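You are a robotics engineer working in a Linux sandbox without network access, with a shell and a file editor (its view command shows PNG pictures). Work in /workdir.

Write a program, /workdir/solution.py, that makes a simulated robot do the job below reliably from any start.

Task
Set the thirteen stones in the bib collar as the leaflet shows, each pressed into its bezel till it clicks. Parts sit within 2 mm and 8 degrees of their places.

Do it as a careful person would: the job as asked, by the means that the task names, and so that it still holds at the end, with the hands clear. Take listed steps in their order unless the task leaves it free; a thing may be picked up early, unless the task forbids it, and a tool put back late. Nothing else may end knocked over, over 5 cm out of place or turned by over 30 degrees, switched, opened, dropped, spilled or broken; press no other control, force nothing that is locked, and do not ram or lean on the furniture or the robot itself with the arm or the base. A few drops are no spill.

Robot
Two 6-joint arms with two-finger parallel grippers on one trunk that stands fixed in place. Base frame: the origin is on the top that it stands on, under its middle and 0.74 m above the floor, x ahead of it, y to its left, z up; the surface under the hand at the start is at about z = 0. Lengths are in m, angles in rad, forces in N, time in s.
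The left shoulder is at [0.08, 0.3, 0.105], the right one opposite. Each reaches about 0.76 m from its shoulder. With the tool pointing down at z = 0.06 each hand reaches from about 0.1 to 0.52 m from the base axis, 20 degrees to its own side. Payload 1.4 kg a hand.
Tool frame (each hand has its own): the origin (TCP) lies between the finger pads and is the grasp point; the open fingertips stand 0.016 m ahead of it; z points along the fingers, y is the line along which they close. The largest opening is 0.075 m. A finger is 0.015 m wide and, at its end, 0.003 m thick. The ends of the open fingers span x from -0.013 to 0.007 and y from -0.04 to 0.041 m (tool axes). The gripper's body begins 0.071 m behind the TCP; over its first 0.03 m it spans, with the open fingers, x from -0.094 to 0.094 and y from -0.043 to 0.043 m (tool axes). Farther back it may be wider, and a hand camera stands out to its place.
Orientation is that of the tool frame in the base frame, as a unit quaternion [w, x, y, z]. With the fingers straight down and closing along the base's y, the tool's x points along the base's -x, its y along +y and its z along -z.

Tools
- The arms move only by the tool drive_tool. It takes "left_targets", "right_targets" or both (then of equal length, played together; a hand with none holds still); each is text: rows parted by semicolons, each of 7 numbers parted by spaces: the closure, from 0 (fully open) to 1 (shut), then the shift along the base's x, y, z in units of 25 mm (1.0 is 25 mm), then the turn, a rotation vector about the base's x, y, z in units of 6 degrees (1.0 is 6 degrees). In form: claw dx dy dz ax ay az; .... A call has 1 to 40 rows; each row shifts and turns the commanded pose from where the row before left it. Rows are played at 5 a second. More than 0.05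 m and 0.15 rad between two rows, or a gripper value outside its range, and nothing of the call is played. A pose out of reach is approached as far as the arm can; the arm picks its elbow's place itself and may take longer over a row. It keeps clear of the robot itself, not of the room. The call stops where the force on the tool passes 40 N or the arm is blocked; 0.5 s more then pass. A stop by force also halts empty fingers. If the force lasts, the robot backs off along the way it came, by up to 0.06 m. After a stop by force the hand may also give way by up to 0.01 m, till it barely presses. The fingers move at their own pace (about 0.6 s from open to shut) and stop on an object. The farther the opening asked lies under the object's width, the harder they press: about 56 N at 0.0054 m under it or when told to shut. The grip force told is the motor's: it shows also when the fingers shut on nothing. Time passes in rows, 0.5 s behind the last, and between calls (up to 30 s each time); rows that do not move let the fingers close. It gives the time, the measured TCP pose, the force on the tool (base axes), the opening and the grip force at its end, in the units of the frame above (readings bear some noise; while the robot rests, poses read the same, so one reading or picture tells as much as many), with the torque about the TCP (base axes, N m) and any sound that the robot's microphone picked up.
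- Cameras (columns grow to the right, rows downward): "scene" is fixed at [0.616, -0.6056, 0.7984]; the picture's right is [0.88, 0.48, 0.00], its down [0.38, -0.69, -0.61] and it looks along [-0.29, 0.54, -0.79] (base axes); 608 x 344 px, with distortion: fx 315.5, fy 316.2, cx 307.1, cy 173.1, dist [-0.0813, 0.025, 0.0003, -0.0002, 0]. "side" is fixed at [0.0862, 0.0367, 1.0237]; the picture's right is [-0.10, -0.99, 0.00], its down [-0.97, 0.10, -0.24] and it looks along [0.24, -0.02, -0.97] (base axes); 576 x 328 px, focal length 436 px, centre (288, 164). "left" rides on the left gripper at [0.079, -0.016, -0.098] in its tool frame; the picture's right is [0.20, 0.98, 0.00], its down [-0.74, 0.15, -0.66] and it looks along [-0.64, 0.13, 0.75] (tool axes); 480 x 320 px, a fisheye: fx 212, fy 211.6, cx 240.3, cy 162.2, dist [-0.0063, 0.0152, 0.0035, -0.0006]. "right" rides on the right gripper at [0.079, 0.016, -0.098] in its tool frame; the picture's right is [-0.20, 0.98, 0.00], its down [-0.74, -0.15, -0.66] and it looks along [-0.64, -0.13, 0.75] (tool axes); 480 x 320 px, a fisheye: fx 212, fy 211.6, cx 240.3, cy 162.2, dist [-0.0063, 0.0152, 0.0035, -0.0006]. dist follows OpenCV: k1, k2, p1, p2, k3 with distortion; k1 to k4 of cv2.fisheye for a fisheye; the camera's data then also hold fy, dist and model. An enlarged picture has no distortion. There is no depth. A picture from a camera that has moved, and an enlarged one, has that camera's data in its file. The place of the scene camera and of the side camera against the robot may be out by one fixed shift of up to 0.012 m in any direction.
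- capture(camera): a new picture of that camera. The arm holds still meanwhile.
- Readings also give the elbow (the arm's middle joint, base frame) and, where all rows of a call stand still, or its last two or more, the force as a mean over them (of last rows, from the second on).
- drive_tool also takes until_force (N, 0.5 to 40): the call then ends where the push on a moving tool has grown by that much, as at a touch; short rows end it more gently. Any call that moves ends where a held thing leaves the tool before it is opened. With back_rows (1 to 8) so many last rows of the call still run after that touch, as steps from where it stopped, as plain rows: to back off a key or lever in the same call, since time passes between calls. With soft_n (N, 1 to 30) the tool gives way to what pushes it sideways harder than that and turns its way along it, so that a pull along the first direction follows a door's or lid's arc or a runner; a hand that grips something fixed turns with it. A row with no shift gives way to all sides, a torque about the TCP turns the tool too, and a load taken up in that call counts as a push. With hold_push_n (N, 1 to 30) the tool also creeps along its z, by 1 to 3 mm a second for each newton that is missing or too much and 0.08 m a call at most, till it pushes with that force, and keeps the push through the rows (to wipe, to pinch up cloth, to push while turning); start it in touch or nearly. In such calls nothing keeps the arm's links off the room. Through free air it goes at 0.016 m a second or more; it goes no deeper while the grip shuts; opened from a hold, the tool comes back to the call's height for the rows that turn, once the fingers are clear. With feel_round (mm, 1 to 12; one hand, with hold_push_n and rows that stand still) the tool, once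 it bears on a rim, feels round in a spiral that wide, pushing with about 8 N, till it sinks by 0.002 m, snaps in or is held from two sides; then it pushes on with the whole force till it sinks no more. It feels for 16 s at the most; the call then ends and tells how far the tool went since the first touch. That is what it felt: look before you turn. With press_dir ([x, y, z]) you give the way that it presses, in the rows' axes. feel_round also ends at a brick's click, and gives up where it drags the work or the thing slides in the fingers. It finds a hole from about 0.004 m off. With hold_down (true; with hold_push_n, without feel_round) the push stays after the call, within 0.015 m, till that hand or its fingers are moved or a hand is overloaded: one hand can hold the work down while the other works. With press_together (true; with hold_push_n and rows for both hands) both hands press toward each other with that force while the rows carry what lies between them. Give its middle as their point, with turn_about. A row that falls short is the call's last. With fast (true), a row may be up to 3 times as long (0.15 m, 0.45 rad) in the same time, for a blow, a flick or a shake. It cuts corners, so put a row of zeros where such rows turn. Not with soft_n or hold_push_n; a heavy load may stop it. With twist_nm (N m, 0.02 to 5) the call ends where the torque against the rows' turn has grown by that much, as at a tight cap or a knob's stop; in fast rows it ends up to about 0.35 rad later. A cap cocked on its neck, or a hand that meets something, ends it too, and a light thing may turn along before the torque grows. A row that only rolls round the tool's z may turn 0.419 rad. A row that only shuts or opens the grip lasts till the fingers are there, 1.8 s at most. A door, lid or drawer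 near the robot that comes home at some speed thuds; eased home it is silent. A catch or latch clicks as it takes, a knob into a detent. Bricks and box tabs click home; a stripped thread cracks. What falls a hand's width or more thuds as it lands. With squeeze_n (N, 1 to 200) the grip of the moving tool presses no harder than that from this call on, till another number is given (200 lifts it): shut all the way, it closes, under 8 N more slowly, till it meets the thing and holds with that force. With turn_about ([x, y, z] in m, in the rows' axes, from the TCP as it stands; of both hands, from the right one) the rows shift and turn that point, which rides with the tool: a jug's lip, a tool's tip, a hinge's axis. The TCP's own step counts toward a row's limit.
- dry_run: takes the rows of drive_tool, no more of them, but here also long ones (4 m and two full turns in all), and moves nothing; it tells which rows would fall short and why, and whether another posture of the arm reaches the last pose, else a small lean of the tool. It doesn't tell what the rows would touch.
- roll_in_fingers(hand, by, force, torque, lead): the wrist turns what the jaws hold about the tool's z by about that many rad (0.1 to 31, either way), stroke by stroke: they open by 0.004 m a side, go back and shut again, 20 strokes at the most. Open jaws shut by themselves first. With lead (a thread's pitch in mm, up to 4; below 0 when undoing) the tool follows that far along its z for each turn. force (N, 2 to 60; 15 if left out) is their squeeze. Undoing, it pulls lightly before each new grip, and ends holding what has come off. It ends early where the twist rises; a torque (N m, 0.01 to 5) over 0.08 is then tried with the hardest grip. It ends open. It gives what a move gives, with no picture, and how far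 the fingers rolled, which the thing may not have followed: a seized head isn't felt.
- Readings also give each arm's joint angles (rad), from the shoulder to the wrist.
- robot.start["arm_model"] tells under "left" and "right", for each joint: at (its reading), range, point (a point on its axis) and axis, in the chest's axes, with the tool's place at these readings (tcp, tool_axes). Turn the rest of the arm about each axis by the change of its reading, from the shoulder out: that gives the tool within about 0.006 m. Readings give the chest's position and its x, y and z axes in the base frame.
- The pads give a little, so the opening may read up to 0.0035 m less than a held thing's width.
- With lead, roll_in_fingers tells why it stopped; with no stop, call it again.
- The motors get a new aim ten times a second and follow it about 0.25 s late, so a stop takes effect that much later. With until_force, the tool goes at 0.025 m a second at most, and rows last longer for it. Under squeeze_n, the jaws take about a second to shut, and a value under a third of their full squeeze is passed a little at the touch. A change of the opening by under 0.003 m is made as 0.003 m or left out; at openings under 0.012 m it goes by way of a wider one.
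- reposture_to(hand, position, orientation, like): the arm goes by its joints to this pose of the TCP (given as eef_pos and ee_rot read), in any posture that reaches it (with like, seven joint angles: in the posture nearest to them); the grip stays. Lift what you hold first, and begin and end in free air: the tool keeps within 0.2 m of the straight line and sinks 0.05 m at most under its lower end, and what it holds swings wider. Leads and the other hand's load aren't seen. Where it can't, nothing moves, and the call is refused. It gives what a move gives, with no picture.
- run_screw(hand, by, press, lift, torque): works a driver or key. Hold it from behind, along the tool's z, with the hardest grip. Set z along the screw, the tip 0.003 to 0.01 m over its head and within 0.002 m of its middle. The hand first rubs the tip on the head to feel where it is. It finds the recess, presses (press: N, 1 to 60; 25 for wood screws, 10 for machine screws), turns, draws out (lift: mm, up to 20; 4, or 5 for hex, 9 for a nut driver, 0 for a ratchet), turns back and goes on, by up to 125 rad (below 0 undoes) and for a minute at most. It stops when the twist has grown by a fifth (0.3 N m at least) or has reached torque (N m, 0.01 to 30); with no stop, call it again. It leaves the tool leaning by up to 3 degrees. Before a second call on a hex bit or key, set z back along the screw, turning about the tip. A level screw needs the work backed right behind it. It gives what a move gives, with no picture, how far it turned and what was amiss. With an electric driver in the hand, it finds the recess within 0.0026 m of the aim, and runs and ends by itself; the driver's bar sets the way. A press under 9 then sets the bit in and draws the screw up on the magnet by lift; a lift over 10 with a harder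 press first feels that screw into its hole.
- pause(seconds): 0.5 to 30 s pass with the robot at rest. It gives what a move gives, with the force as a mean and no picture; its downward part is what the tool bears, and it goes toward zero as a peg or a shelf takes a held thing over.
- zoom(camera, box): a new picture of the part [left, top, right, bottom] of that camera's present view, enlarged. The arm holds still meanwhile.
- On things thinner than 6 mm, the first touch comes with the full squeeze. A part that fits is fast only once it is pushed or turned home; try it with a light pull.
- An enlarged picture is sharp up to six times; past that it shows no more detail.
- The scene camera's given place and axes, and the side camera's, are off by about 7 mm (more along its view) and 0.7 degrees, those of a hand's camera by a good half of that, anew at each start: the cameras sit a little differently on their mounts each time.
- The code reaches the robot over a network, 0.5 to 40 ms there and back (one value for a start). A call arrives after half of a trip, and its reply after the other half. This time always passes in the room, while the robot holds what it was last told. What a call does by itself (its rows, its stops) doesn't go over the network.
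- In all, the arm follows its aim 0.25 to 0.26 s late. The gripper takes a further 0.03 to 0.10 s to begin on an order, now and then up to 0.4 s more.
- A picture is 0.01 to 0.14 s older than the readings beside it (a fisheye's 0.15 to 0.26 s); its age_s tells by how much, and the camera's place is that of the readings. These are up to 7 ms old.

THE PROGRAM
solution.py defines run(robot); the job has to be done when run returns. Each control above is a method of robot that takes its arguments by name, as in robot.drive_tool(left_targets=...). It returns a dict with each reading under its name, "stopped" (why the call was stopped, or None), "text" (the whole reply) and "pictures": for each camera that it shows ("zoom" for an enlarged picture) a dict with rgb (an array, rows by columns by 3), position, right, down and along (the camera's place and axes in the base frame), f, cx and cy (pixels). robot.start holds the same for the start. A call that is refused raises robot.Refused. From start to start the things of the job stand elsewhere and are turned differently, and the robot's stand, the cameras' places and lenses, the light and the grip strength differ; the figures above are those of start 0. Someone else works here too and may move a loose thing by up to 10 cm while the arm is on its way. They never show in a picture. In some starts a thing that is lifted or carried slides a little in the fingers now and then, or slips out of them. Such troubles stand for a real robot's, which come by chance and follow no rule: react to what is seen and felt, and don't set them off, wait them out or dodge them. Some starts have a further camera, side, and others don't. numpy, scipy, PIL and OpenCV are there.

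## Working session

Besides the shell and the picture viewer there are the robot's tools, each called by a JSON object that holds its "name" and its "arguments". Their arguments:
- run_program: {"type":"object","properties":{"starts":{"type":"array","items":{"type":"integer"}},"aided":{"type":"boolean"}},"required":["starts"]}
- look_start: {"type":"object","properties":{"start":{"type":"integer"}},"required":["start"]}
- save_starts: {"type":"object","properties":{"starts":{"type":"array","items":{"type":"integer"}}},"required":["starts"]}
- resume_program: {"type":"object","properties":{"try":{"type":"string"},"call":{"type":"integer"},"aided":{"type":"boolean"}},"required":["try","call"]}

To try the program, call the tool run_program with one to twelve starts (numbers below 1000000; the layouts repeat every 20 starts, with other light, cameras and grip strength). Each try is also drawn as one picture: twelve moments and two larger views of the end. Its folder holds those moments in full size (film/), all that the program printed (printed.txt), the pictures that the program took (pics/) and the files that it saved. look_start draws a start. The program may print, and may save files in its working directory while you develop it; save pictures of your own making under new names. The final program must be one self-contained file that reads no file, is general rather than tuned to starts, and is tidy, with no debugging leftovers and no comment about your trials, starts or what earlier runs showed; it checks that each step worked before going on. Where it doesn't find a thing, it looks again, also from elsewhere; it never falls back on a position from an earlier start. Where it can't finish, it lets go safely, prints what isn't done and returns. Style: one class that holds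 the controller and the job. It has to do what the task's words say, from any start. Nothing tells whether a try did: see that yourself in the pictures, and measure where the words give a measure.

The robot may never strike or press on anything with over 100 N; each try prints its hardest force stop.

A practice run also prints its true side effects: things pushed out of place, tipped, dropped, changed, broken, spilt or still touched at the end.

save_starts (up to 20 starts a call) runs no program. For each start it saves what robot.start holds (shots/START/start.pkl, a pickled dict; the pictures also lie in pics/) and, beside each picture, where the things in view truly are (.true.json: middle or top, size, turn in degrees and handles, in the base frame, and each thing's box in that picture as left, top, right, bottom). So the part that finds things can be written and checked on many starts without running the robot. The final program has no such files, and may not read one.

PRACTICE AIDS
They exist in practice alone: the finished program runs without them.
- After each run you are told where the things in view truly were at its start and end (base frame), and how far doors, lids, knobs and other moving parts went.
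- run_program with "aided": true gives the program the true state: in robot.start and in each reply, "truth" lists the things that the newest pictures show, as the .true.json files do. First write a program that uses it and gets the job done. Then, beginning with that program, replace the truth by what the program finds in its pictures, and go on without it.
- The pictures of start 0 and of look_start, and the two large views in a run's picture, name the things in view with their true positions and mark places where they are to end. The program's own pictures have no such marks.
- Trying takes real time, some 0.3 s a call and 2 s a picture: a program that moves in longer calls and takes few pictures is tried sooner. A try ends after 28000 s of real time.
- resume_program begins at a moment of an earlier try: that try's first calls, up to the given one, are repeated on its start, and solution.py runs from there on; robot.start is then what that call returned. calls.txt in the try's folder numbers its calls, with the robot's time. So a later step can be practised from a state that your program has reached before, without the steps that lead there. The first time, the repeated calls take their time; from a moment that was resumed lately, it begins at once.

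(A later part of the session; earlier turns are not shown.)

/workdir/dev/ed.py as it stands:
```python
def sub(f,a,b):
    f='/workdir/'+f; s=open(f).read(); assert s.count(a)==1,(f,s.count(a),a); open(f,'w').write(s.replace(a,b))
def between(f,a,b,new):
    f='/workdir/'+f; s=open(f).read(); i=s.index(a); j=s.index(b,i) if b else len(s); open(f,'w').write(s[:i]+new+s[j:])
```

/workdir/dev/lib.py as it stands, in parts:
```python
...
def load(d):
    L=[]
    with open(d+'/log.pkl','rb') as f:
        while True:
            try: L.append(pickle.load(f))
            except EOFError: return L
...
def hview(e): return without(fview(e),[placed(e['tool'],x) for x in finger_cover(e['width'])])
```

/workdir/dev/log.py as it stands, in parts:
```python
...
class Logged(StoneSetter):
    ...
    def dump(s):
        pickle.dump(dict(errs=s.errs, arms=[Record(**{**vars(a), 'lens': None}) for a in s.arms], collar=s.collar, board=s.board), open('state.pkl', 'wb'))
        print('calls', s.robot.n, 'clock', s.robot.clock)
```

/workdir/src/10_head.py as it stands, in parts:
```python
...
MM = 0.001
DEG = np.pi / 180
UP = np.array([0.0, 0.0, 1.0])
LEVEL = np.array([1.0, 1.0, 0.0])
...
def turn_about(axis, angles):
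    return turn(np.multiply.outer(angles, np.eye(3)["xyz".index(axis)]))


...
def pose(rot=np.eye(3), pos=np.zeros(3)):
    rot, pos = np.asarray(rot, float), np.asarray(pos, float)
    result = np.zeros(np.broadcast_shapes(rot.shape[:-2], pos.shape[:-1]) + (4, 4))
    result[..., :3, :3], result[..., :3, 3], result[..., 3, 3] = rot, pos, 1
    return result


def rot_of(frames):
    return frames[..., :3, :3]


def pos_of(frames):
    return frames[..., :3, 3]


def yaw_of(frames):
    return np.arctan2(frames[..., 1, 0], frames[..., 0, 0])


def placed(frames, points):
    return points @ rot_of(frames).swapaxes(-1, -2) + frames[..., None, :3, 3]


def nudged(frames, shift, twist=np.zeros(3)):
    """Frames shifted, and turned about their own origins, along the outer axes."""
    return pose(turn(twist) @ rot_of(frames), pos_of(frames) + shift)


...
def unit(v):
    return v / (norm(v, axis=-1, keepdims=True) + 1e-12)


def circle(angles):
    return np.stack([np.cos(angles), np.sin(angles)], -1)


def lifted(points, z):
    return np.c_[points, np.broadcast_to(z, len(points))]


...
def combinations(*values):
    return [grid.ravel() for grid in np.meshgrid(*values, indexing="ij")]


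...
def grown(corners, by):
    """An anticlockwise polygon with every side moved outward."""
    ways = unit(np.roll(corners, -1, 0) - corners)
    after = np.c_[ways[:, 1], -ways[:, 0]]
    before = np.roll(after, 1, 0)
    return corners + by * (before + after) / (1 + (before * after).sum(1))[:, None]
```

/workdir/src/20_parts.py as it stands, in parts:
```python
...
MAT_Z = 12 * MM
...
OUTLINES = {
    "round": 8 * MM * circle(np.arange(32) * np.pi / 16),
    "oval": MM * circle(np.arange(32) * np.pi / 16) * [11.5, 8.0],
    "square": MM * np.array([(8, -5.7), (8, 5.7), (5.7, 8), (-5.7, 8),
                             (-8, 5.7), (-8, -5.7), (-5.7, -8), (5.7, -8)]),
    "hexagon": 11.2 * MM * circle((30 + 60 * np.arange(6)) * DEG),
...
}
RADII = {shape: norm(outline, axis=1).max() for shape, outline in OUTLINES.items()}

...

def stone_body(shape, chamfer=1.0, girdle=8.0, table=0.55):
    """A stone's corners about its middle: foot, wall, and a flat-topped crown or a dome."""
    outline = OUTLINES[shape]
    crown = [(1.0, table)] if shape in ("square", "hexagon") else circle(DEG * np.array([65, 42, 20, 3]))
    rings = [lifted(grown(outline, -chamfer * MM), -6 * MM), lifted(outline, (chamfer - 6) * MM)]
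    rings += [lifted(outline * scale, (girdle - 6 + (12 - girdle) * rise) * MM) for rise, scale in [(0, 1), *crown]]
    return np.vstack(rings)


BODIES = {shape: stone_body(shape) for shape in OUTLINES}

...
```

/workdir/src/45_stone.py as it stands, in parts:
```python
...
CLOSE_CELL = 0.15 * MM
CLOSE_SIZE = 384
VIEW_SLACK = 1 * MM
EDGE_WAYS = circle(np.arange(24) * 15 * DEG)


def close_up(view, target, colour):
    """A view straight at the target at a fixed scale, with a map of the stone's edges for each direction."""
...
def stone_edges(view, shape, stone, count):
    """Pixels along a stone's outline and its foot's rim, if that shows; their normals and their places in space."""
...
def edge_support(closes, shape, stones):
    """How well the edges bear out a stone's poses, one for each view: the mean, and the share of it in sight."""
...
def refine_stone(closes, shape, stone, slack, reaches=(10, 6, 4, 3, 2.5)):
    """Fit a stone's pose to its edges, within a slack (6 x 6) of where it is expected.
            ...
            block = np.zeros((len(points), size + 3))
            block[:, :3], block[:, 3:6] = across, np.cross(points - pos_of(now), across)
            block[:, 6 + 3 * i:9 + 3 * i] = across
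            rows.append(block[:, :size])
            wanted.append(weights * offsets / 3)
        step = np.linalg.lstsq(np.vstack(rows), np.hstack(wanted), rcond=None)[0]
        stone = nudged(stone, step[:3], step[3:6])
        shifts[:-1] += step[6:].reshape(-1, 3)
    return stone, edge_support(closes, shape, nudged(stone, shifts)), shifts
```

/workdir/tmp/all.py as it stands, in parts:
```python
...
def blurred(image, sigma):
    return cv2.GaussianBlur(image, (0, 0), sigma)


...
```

View /workdir/tmp/m.png

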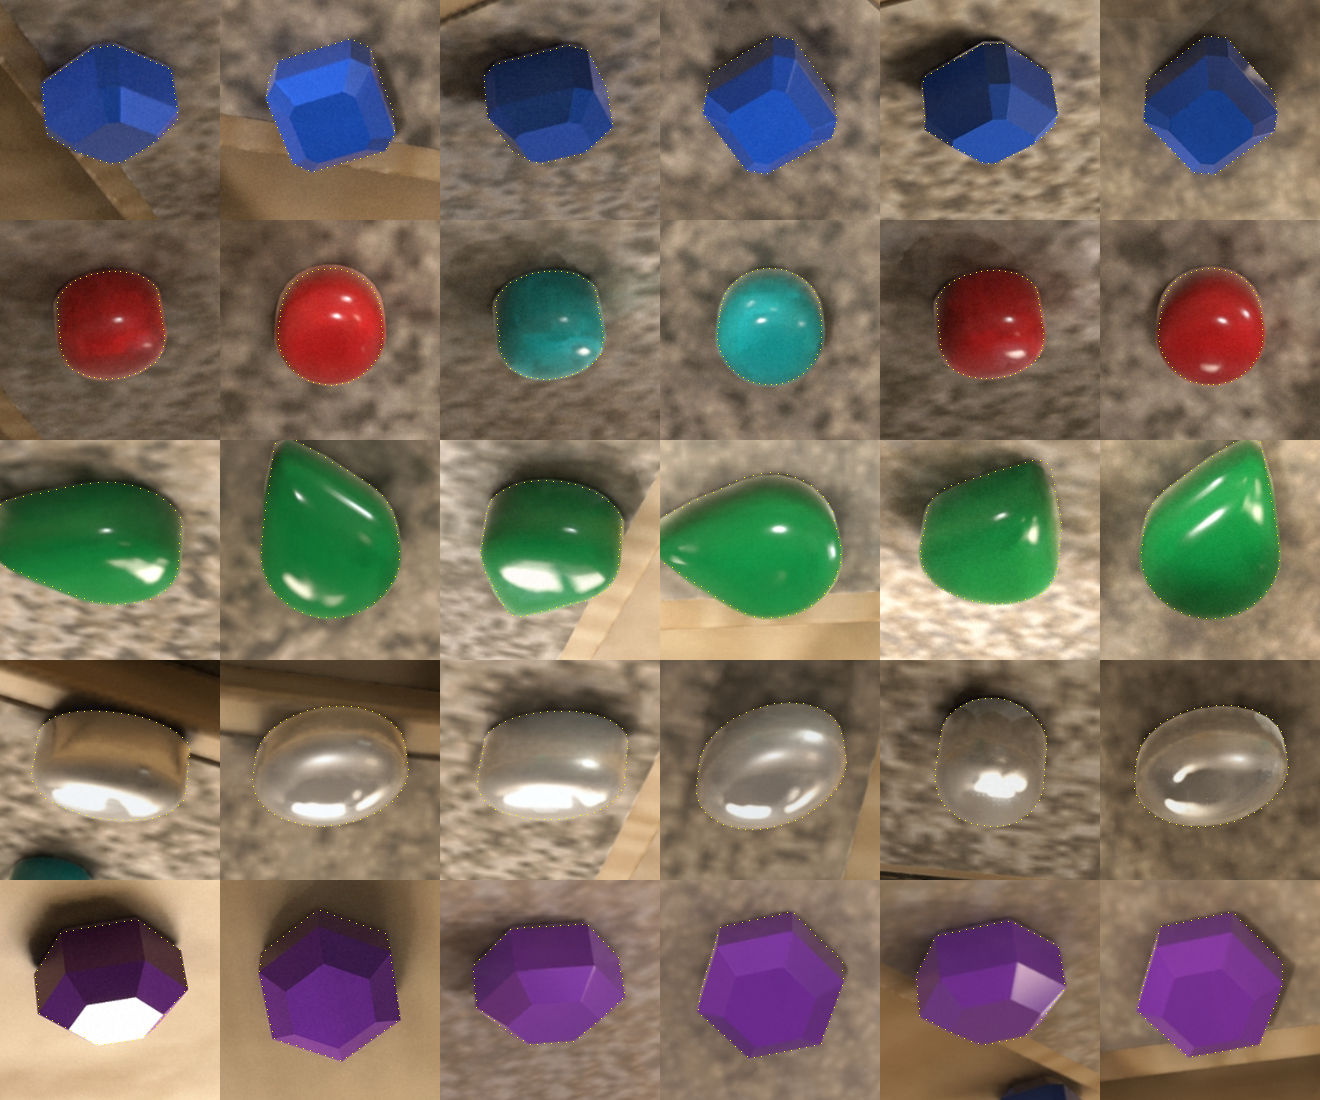

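```bash
cd /workdir; python3 - <<'E'
exec(open('/workdir/dev/ed.py').read())
between('src/20_parts.py','def stone_body','BODIES =','''def stone_body(shape):
    """A stone's corners about its middle: foot, wall, and a flat-topped crown or a dome."""
    faceted = shape in ("square", "hexagon")
    outline = grown(OUTLINES[shape], -0.22 * MM * (shape in ("round", "drop")))
    inset, chamfer = (1.3, 0.9) if faceted else (0.55, 0.55)
    crown = [(1.0, 0.56)] if faceted else circle(DEG * np.array([22, 45, 68, 87]))[:, ::-1]**0.9
    rings = [lifted(grown(outline, -inset * MM), -6 * MM), lifted(outline, (chamfer - 6) * MM)]
    return np.vstack(rings + [lifted(outline * scale, (2 + 4 * rise) * MM) for rise, scale in [(0, 1), *crown]])


''')
sub('src/20_parts.py','RADII = {','SYMMETRY = {"round": 24, "oval": 2, "square": 4, "hexagon": 6, "drop": 1}\nRADII = {')
sub('src/10_head.py','def placed(','''def tilt_of(frames):
    return np.arccos(np.clip(frames[..., 2, 2], -1, 1))


def placed(''')
s=open('/workdir/src/45_stone.py').read()
s=s.replace("    return stone, edge_support(closes, shape, nudged(stone, shifts)), shifts\n","    return stone, edge_support(closes, shape, nudged(stone, shifts))\n")
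s+='''

def resting_turns(shape):
    """Orientations to try: face up and face down in fine steps, on a side or leaning in coarse ones."""
    full = 360 / SYMMETRY[shape]
    flat = combinations([0], [0, 180], np.arange(0, full, 15 if shape == "round" else 6))
    other = combinations(np.arange(0, 360, 18), [25, 48, 70, 90, 112, 135, 157], np.arange(0, full, 15))
    heading, tilt, spin = DEG * np.hstack([flat, other])
    return turn_about("z", heading) @ turn_about("y", tilt) @ turn_about("z", spin)


def search_outlines(close, shape, stones, reach=30):
    """For each pose, its outline's best match nearby in the view, and the ray to where that is."""
    maps = [blurred(cv2.dilate(m, np.ones((5, 5), np.uint8)), 2)[1::3, 1::3] for m in np.nan_to_num(close.edges, nan=0.25)]
    maps = np.pad(np.uint8(255 * np.array(maps)), [(0, 0), (reach, reach), (reach, reach)])
    windows = np.lib.stride_tricks.sliding_window_view(maps, (2 * reach + 1,) * 2, (1, 2))
    scores, shifts = [], []
    for stone in stones:
        pixels, _, facing, _ = stone_edges(close, shape, stone, 40)
        cells = np.clip(pixels[:40] / 3, 0, CLOSE_SIZE // 3 - 1).astype(int)
        match = windows[facing[:40], cells[:, 1], cells[:, 0]].sum(0, dtype=np.uint16)
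        scores.append(match.max() / (255 * 40))
        shifts.append(np.unravel_index(match.argmax(), match.shape)[::-1])
    moved = pos_of(stones) + 3 * CLOSE_CELL * (np.array(shifts) - reach) @ rot_of(close.pose)[:, :2].T
    return np.array(scores), unit(moved - pos_of(close.pose))


def fit_stone(closes, shape, place, floor):
    """The pose of a stone that rests on a floor near a place, and its support by the views' edges."""
    rots = resting_turns(shape)
    heights = floor - (BODIES[shape] @ rots[:, 2].T).min(0)
    stones = pose(rots, np.c_[np.tile(place[:2], (len(rots), 1)), heights])
    matches = [search_outlines(close, shape, stones) for close in closes]
    across = [np.eye(3) - rays[:, :, None] * rays[:, None] for _, rays in matches]
    pull = (VIEW_SLACK / HEIGHT_SLACK)**2 * np.outer(UP, UP)
    aims = sum(a @ pos_of(close.pose) for a, close in zip(across, closes)) + pos_of(stones) @ pull
    middles = np.linalg.solve(sum(across) + pull, aims[..., None])[..., 0]
    misses = sum(norm((a @ (middles - pos_of(close.pose))[..., None])[..., 0], axis=1) for a, close in zip(across, closes))
    scores = np.mean([s for s, _ in matches], 0) - 0.05 * (misses / (4 * MM))**2
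    flat = np.abs(rots[:, 2, 2]) > 0.999
    picks = [np.where(rots[:, 2, 2] * way > 0.999, scores, -9).argmax() for way in (1, -1)]
    for _ in range(5):
        picks.append(np.where(flat, -9, scores).argmax())
        scores[rots[:, :, 2] @ rots[picks[-1], :, 2] > 0.93] = -9
    best = (-9.0, None, 0.0)
    for i in picks:
        lean = 0.002 if flat[i] else 0.15
        slack = np.diag([0.01, 0.01, HEIGHT_SLACK if len(closes) > 1 else 0.3 * MM, lean, lean, 0.15])
        stone, (support, _) = refine_stone(closes, shape, pose(rots[i], middles[i]), slack)
        off_floor = placed(stone, BODIES[shape])[:, 2].min() - floor
        worth = support - 0.03 * (not flat[i]) - 0.02 * (off_floor / HEIGHT_SLACK)**2 / 2
        best = max(best, (worth, stone, support), key=lambda fit: fit[0])
    return best[1:]
'''
s=s.replace("VIEW_SLACK = 1 * MM\n","VIEW_SLACK = 1 * MM\nHEIGHT_SLACK = 3 * MM\n")
open('/workdir/src/45_stone.py','w').write(s)
E
cat > tmp/s5.py <<'E'
exec(open('/workdir/dev/lib.py').read())
cv2.setNumThreads(1)
np.set_printoptions(precision=1)
D=pickle.load(open('tmp/stones.pkl','rb')); part=int(sys.argv[1]); rng=np.random.default_rng(part); R=[]; nr=0
for a,b in list(zip(D[::2],D[1::2])):
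    assert a['tag']==b['tag']
    nr+=a['shape']=='round'
    if a['shape']=='round' and not a['t']['tilt'] and nr%3: continue
    R.append((a,b))
R=R[part::2]; out=[]
for a,b in R:
    t=a['t']; sh=a['shape']; P=np.array(t['centre']); G=P+rng.normal(0,.003,3)*LEVEL; floor=MAT_Z*(t['foot_top_z'][0]>.008); t0=time.time()
    cl=[close_up(hview(e),G,a['colour']) for e in (a,b)]
    T1,s1=fit_stone(cl[:1],sh,G,floor); t1=time.time(); T,s=fit_stone(cl,sh,G,floor); t1=time.time()-t1
    mid=placed(T,np.array([[.00355*(sh=='drop'),0,0]]))[0]; per=360/SYMMETRY[sh]; dy=(np.degrees(yaw_of(T))-t['yaw']-90+per/2)%per-per/2
    out.append(dict(run=a['run'],h=a['h'][0]+b['h'][0],tag=a['tag'],tt=t['tilt'],t1=np.degrees(tilt_of(T1)),t2=np.degrees(tilt_of(T)),s1=s1,s=s,d=(mid-P)*1000,dy=dy if sh!='round' and not t['tilt'] else 0,time=t1,P=P))
pickle.dump(out,open(f'tmp/s5_{part}.pkl','wb'))
E
cat > tmp/s6.py <<'E'
import pickle,numpy as np
np.set_printoptions(precision=1,suppress=True,linewidth=200)
O=sorted(sum((pickle.load(open(f'tmp/s5_{p}.pkl','rb')) for p in (0,1)),[]),key=lambda o:(o['run'],o['P'][1]))
for o in O:
    bad=abs(o['t2']-o['tt'])>6 or abs(o['dy'])>3 or o['s']<.62 or abs(o['t1']-o['tt'])>10
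    if bad or o['tt']: print('!' if bad else ' ',o['run'],o['h'],o['tag'][:12],o['tt'],'%.0f %.0f s %.2f %.2f dy %.1f'%(o['t1'],o['t2'],o['s1'],o['s'],o['dy']),o['d'])
print(len(O),'time',max(o['time'] for o in O),'dy',np.median([abs(o['dy']) for o in O if o['dy']]))
for r in sorted({o['run'] for o in O}): print(r,'dz',np.array([o['d'][2] for o in O if o['run']==r]),'xy max',max(np.hypot(*o['d'][:2]) for o in O if o['run']==r).round(1))
E
time (python3 tmp/s5.py 0 & python3 tmp/s5.py 1; wait); python3 tmp/s6.py
```

```text
  1 rr purple hexag 180 180 180 s 0.83 0.87 dy 0.0 [-1.5 -1.9 -0.6]
  10 rr white oval s 180 180 180 s 0.84 0.79 dy 0.0 [-1.8 -0.2 -2.9]
! 10 ll green drop s 48 117 51 s 0.87 0.83 dy 0.0 [-2.5  1.2 -0.8]
  11 rr purple hexag 54 52 52 s 0.91 0.90 dy 0.0 [-3.6 -1.1 -0.7]
! 11 rr teal round s 136 115 45 s 0.85 0.88 dy 0.0 [-3.9 -0.9  0.1]
! 14 ll green drop s 0 87 0 s 0.63 0.77 dy -0.6 [-2.5  1.5 -1.8]
  14 ll teal round s 90 94 92 s 0.91 0.92 dy 0.0 [-1.7  1.7 -0.8]
  16 rr purple hexag 180 180 180 s 0.84 0.81 dy 0.0 [-3.3 -0.8 -0.4]
  2 rr blue square  180 180 180 s 0.81 0.90 dy 0.0 [-4.2 -2.2  0.2]
! 2 rr red round st 0 0 180 s 0.85 0.79 dy 0.0 [-3.9 -2.9 -1.8]
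! 2 ll white oval s 180 152 180 s 0.56 0.78 dy 0.0 [-2.2  2.5  0.2]
! 4 rr green drop s 0 21 0 s 0.61 0.71 dy 0.6 [-2.4  0.1 -3.5]
! 4 ll teal round s 0 0 180 s 0.85 0.77 dy 0.0 [-2.4  2.7 -0.7]
! 4 ll white oval s 0 52 0 s 0.87 0.88 dy 1.2 [-3.7 -2.   4.4]
! 4 ll white oval s 0 166 0 s 0.60 0.88 dy 0.8 [-0.9 -0.4  4.6]
  6 rr blue square  180 180 180 s 0.82 0.89 dy 0.0 [-1.6 -1.2 -0.1]
  6 rr purple hexag 180 180 180 s 0.84 0.87 dy 0.0 [-1.6 -0.7 -1.8]
66 time 1.0276951789855957 dy 0.3956572370510827
1 dz [ 2.5 -0.2  1.5 -0.6 -0.3  0.6 -1.2 -0.4] xy max 3.9
10 dz [ 0.6  0.9 -2.9 -0.2 -0.5 -0.8  0.5] xy max 3.5
11 dz [ 2.1  1.7 -0.7 -0.6  0.1 -1.4 -0.1 -0.5 -0. ] xy max 4.0
14 dz [ 0.4  0.9 -1.   0.3 -2.1 -1.9 -1.8 -1.2 -0.8] xy max 3.5
16 dz [ 1.6  0.4 -0.4 -0.1  0.5 -0.2  0.6 -2.1] xy max 4.8
2 dz [ 0.2  0.2  0.  -1.8  0.1 -1.3  0.4 -0.8  0.2] xy max 4.8
4 dz [ 0.7  1.8 -0.2 -3.5  0.  -0.7  4.4  4.6] xy max 4.4
6 dz [-0.1  0.2 -1.8 -0.7 -1.6 -0.7  1.   0.5] xy max 3.5
real	0m40.068s
user	1m15.879s
sys	0m0.567s
```

```bash
cd /workdir && wc -l src/* dev/* && cat src/10_head.py src/20_parts.py
```

```text
  120 src/10_head.py
   69 src/20_parts.py
  171 src/25_arm.py
  136 src/30_pics.py
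  112 src/40_collar.py
  162 src/45_stone.py
  154 src/60_motion.py
  118 src/65_look.py
   96 dev/base.py
    5 dev/build.py
   24 dev/d1.py
   35 dev/d2.py
   25 dev/e1.py
   23 dev/e2.py
   29 dev/e3.py
   37 dev/e4.py
   58 dev/e5.py
   14 dev/e6.py
   25 dev/e7.py
   32 dev/e8.py
    4 dev/ed.py
   22 dev/lib.py
   37 dev/log.py
 1508 total
"""Set the thirteen stones in the bib collar, in the order of the leaflet.

Both arms are first calibrated by their hand cameras, on their own fingertips and on the collar's
bezels. Each stone is then measured by its outline, turned face up or handed on if need be, brought
over its bezel by sight and pressed until the microphone hears it snap.
"""
import itertools
import re
from types import SimpleNamespace as Record

import cv2
import numpy as np
from numpy.linalg import inv, norm
from scipy.optimize import least_squares
from scipy.spatial.transform import Rotation

MM = 0.001
DEG = np.pi / 180
UP = np.array([0.0, 0.0, 1.0])
LEVEL = np.array([1.0, 1.0, 0.0])


# ---------------------------------------------------------------- geometry

def turn(vectors):
    vectors = np.asarray(vectors, float)
    return Rotation.from_rotvec(vectors.reshape(-1, 3)).as_matrix().reshape(vectors.shape + (3,))


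def turn_about(axis, angles):
    return turn(np.multiply.outer(angles, np.eye(3)["xyz".index(axis)]))


def turn_vector(rots):
    return Rotation.from_matrix(rots.reshape(-1, 3, 3)).as_rotvec().reshape(rots.shape[:-1])


def pose(rot=np.eye(3), pos=np.zeros(3)):
    rot, pos = np.asarray(rot, float), np.asarray(pos, float)
    result = np.zeros(np.broadcast_shapes(rot.shape[:-2], pos.shape[:-1]) + (4, 4))
    result[..., :3, :3], result[..., :3, 3], result[..., 3, 3] = rot, pos, 1
    return result


def rot_of(frames):
    return frames[..., :3, :3]


def pos_of(frames):
    return frames[..., :3, 3]


def yaw_of(frames):
    return np.arctan2(frames[..., 1, 0], frames[..., 0, 0])


def tilt_of(frames):
    return np.arccos(np.clip(frames[..., 2, 2], -1, 1))


def placed(frames, points):
    return points @ rot_of(frames).swapaxes(-1, -2) + frames[..., None, :3, 3]


def nudged(frames, shift, twist=np.zeros(3)):
    """Frames shifted, and turned about their own origins, along the outer axes."""
    return pose(turn(twist) @ rot_of(frames), pos_of(frames) + shift)


def gap(a, b):
    """The shift and twist that nudge frames a onto frames b."""
    twist = turn_vector(rot_of(b) @ rot_of(a).swapaxes(-1, -2))
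    return np.concatenate([pos_of(b) - pos_of(a), twist], -1)


def tool_rot(yaw, tilt):
    """Fingers down with the camera behind them; a positive tilt lowers the camera's side."""
    return turn_about("z", yaw) @ turn_about("y", np.pi - tilt)


def unit(v):
    return v / (norm(v, axis=-1, keepdims=True) + 1e-12)


def circle(angles):
    return np.stack([np.cos(angles), np.sin(angles)], -1)


def lifted(points, z):
    return np.c_[points, np.broadcast_to(z, len(points))]


def eased(count):
    return 0.5 - 0.5 * np.cos(np.arange(1, count + 1) * np.pi / count)


def combinations(*values):
    return [grid.ravel() for grid in np.meshgrid(*values, indexing="ij")]


def along_outline(corners, count):
    """Evenly spread points on an anticlockwise polygon and its outward normals there.

    Columns after the first two are carried along."""
    edges = np.roll(corners, -1, 0) - corners
    lengths = norm(edges[:, :2], axis=1) + 1e-12
    ends = np.cumsum(lengths)
    at = (np.arange(count) + 0.5) * ends[-1] / count
    i = np.searchsorted(ends, at)
    ways = edges[i] / lengths[i, None]
    return corners[i] + edges[i] - ways * (ends[i] - at)[:, None], np.c_[ways[:, 1], -ways[:, 0]]


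def grown(corners, by):
    """An anticlockwise polygon with every side moved outward."""
    ways = unit(np.roll(corners, -1, 0) - corners)
    after = np.c_[ways[:, 1], -ways[:, 0]]
    before = np.roll(after, 1, 0)
    return corners + by * (before + after) / (1 + (before * after).sum(1))[:, None]


# ---------------------------------------------------------------- the parts
# Collar frame: origin on the table under the middle of the neck ring, x from the bib to the ring.

MAT_Z = 12 * MM
BEZEL_Z = 19 * MM
BEZEL_WALL = 2.1 * MM
STONE_HEIGHT = 12 * MM
SEATED_Z = 21 * MM

OUTLINES = {
    "round": 8 * MM * circle(np.arange(32) * np.pi / 16),
    "oval": MM * circle(np.arange(32) * np.pi / 16) * [11.5, 8.0],
    "square": MM * np.array([(8, -5.7), (8, 5.7), (5.7, 8), (-5.7, 8),
                             (-8, 5.7), (-8, -5.7), (-5.7, -8), (5.7, -8)]),
    "hexagon": 11.2 * MM * circle((30 + 60 * np.arange(6)) * DEG),
    "drop": MM * np.vstack([[(17.6, -1.2), (17.6, 1.2)], 10.5 * circle(np.linspace(57, 303, 23) * DEG)]),
}
SYMMETRY = {"round": 24, "oval": 2, "square": 4, "hexagon": 6, "drop": 1}
RADII = {shape: norm(outline, axis=1).max() for shape, outline in OUTLINES.items()}

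# Log-colour of the stones and of mat and table: (red against blue, green against both).
COLOURS = {"red": (0.96, -0.45), "yellow": (1.29, 0.48), "green": (-0.33, 0.78), "teal": (-0.71, 0.48),
           "blue": (-0.8, -0.05), "purple": (-0.14, -0.68), "white": (0.1, 0.01)}
BACKGROUND = np.array([0.27, 0.035])


def stone_body(shape):
    """A stone's corners about its middle: foot, wall, and a flat-topped crown or a dome."""
    faceted = shape in ("square", "hexagon")
    outline = grown(OUTLINES[shape], -0.22 * MM * (shape in ("round", "drop")))
    inset, chamfer = (1.3, 0.9) if faceted else (0.55, 0.55)
    crown = [(1.0, 0.56)] if faceted else circle(DEG * np.array([22, 45, 68, 87]))[:, ::-1]**0.9
    rings = [lifted(grown(outline, -inset * MM), -6 * MM), lifted(outline, (chamfer - 6) * MM)]
    return np.vstack(rings + [lifted(outline * scale, (2 + 4 * rise) * MM) for rise, scale in [(0, 1), *crown]])


BODIES = {shape: stone_body(shape) for shape in OUTLINES}


def bezel(shape, colour, radius, angle):
    at = radius * MM * np.array([-np.cos(angle * DEG), np.sin(angle * DEG)])
    return Record(shape=shape, colour=colour, at=at, rim=grown(OUTLINES[shape], BEZEL_WALL) + at)


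LEAFLET_STEPS = [
    [bezel("round", "teal", 82, a) for a in (-66, -22, 22, 66)],
    [bezel("round", "yellow", 82, 0)] + [bezel("round", "red", 82, a) for a in (-44, 44)],
    [bezel("square", "blue", 113, a) for a in (-34, 34)],
    [bezel("oval", "white", 116, a) for a in (-17, 17)],
    [bezel("drop", "green", 149.4, 0), bezel("hexagon", "purple", 112, 0)],
]
BEZELS = [b for step in LEAFLET_STEPS for b in step]
for _number, _bezel in enumerate(BEZELS):
    _bezel.number = _number
BIB_SIDE = MM * np.array([(-14, 70), (-31, 89), (-57, 87.5), (-100, 83), (-163, 12), (-169, 0)])
BIB = np.vstack([BIB_SIDE, BIB_SIDE[-2::-1] * [1, -1], 65.5 * MM * circle(np.linspace(258, 102, 15) * DEG)])

BIB_MIDDLE = np.array([-0.1, 0.0, BEZEL_Z])

# Board frame: origin on the table under its middle, x toward the leaflet, which leans back before a wall.
BOARD = np.array([0.15, 0.34])
BOARD_UNDER_COLLAR = pose(pos=[-0.0605, 0, 0])
LEAFLET_FOOT = 0.16
LEAFLET_SLOPE = 1.7
LEAFLET_TOP = 0.275
LEAFLET_REACH = 0.28
BACK_WALL = 0.35
```

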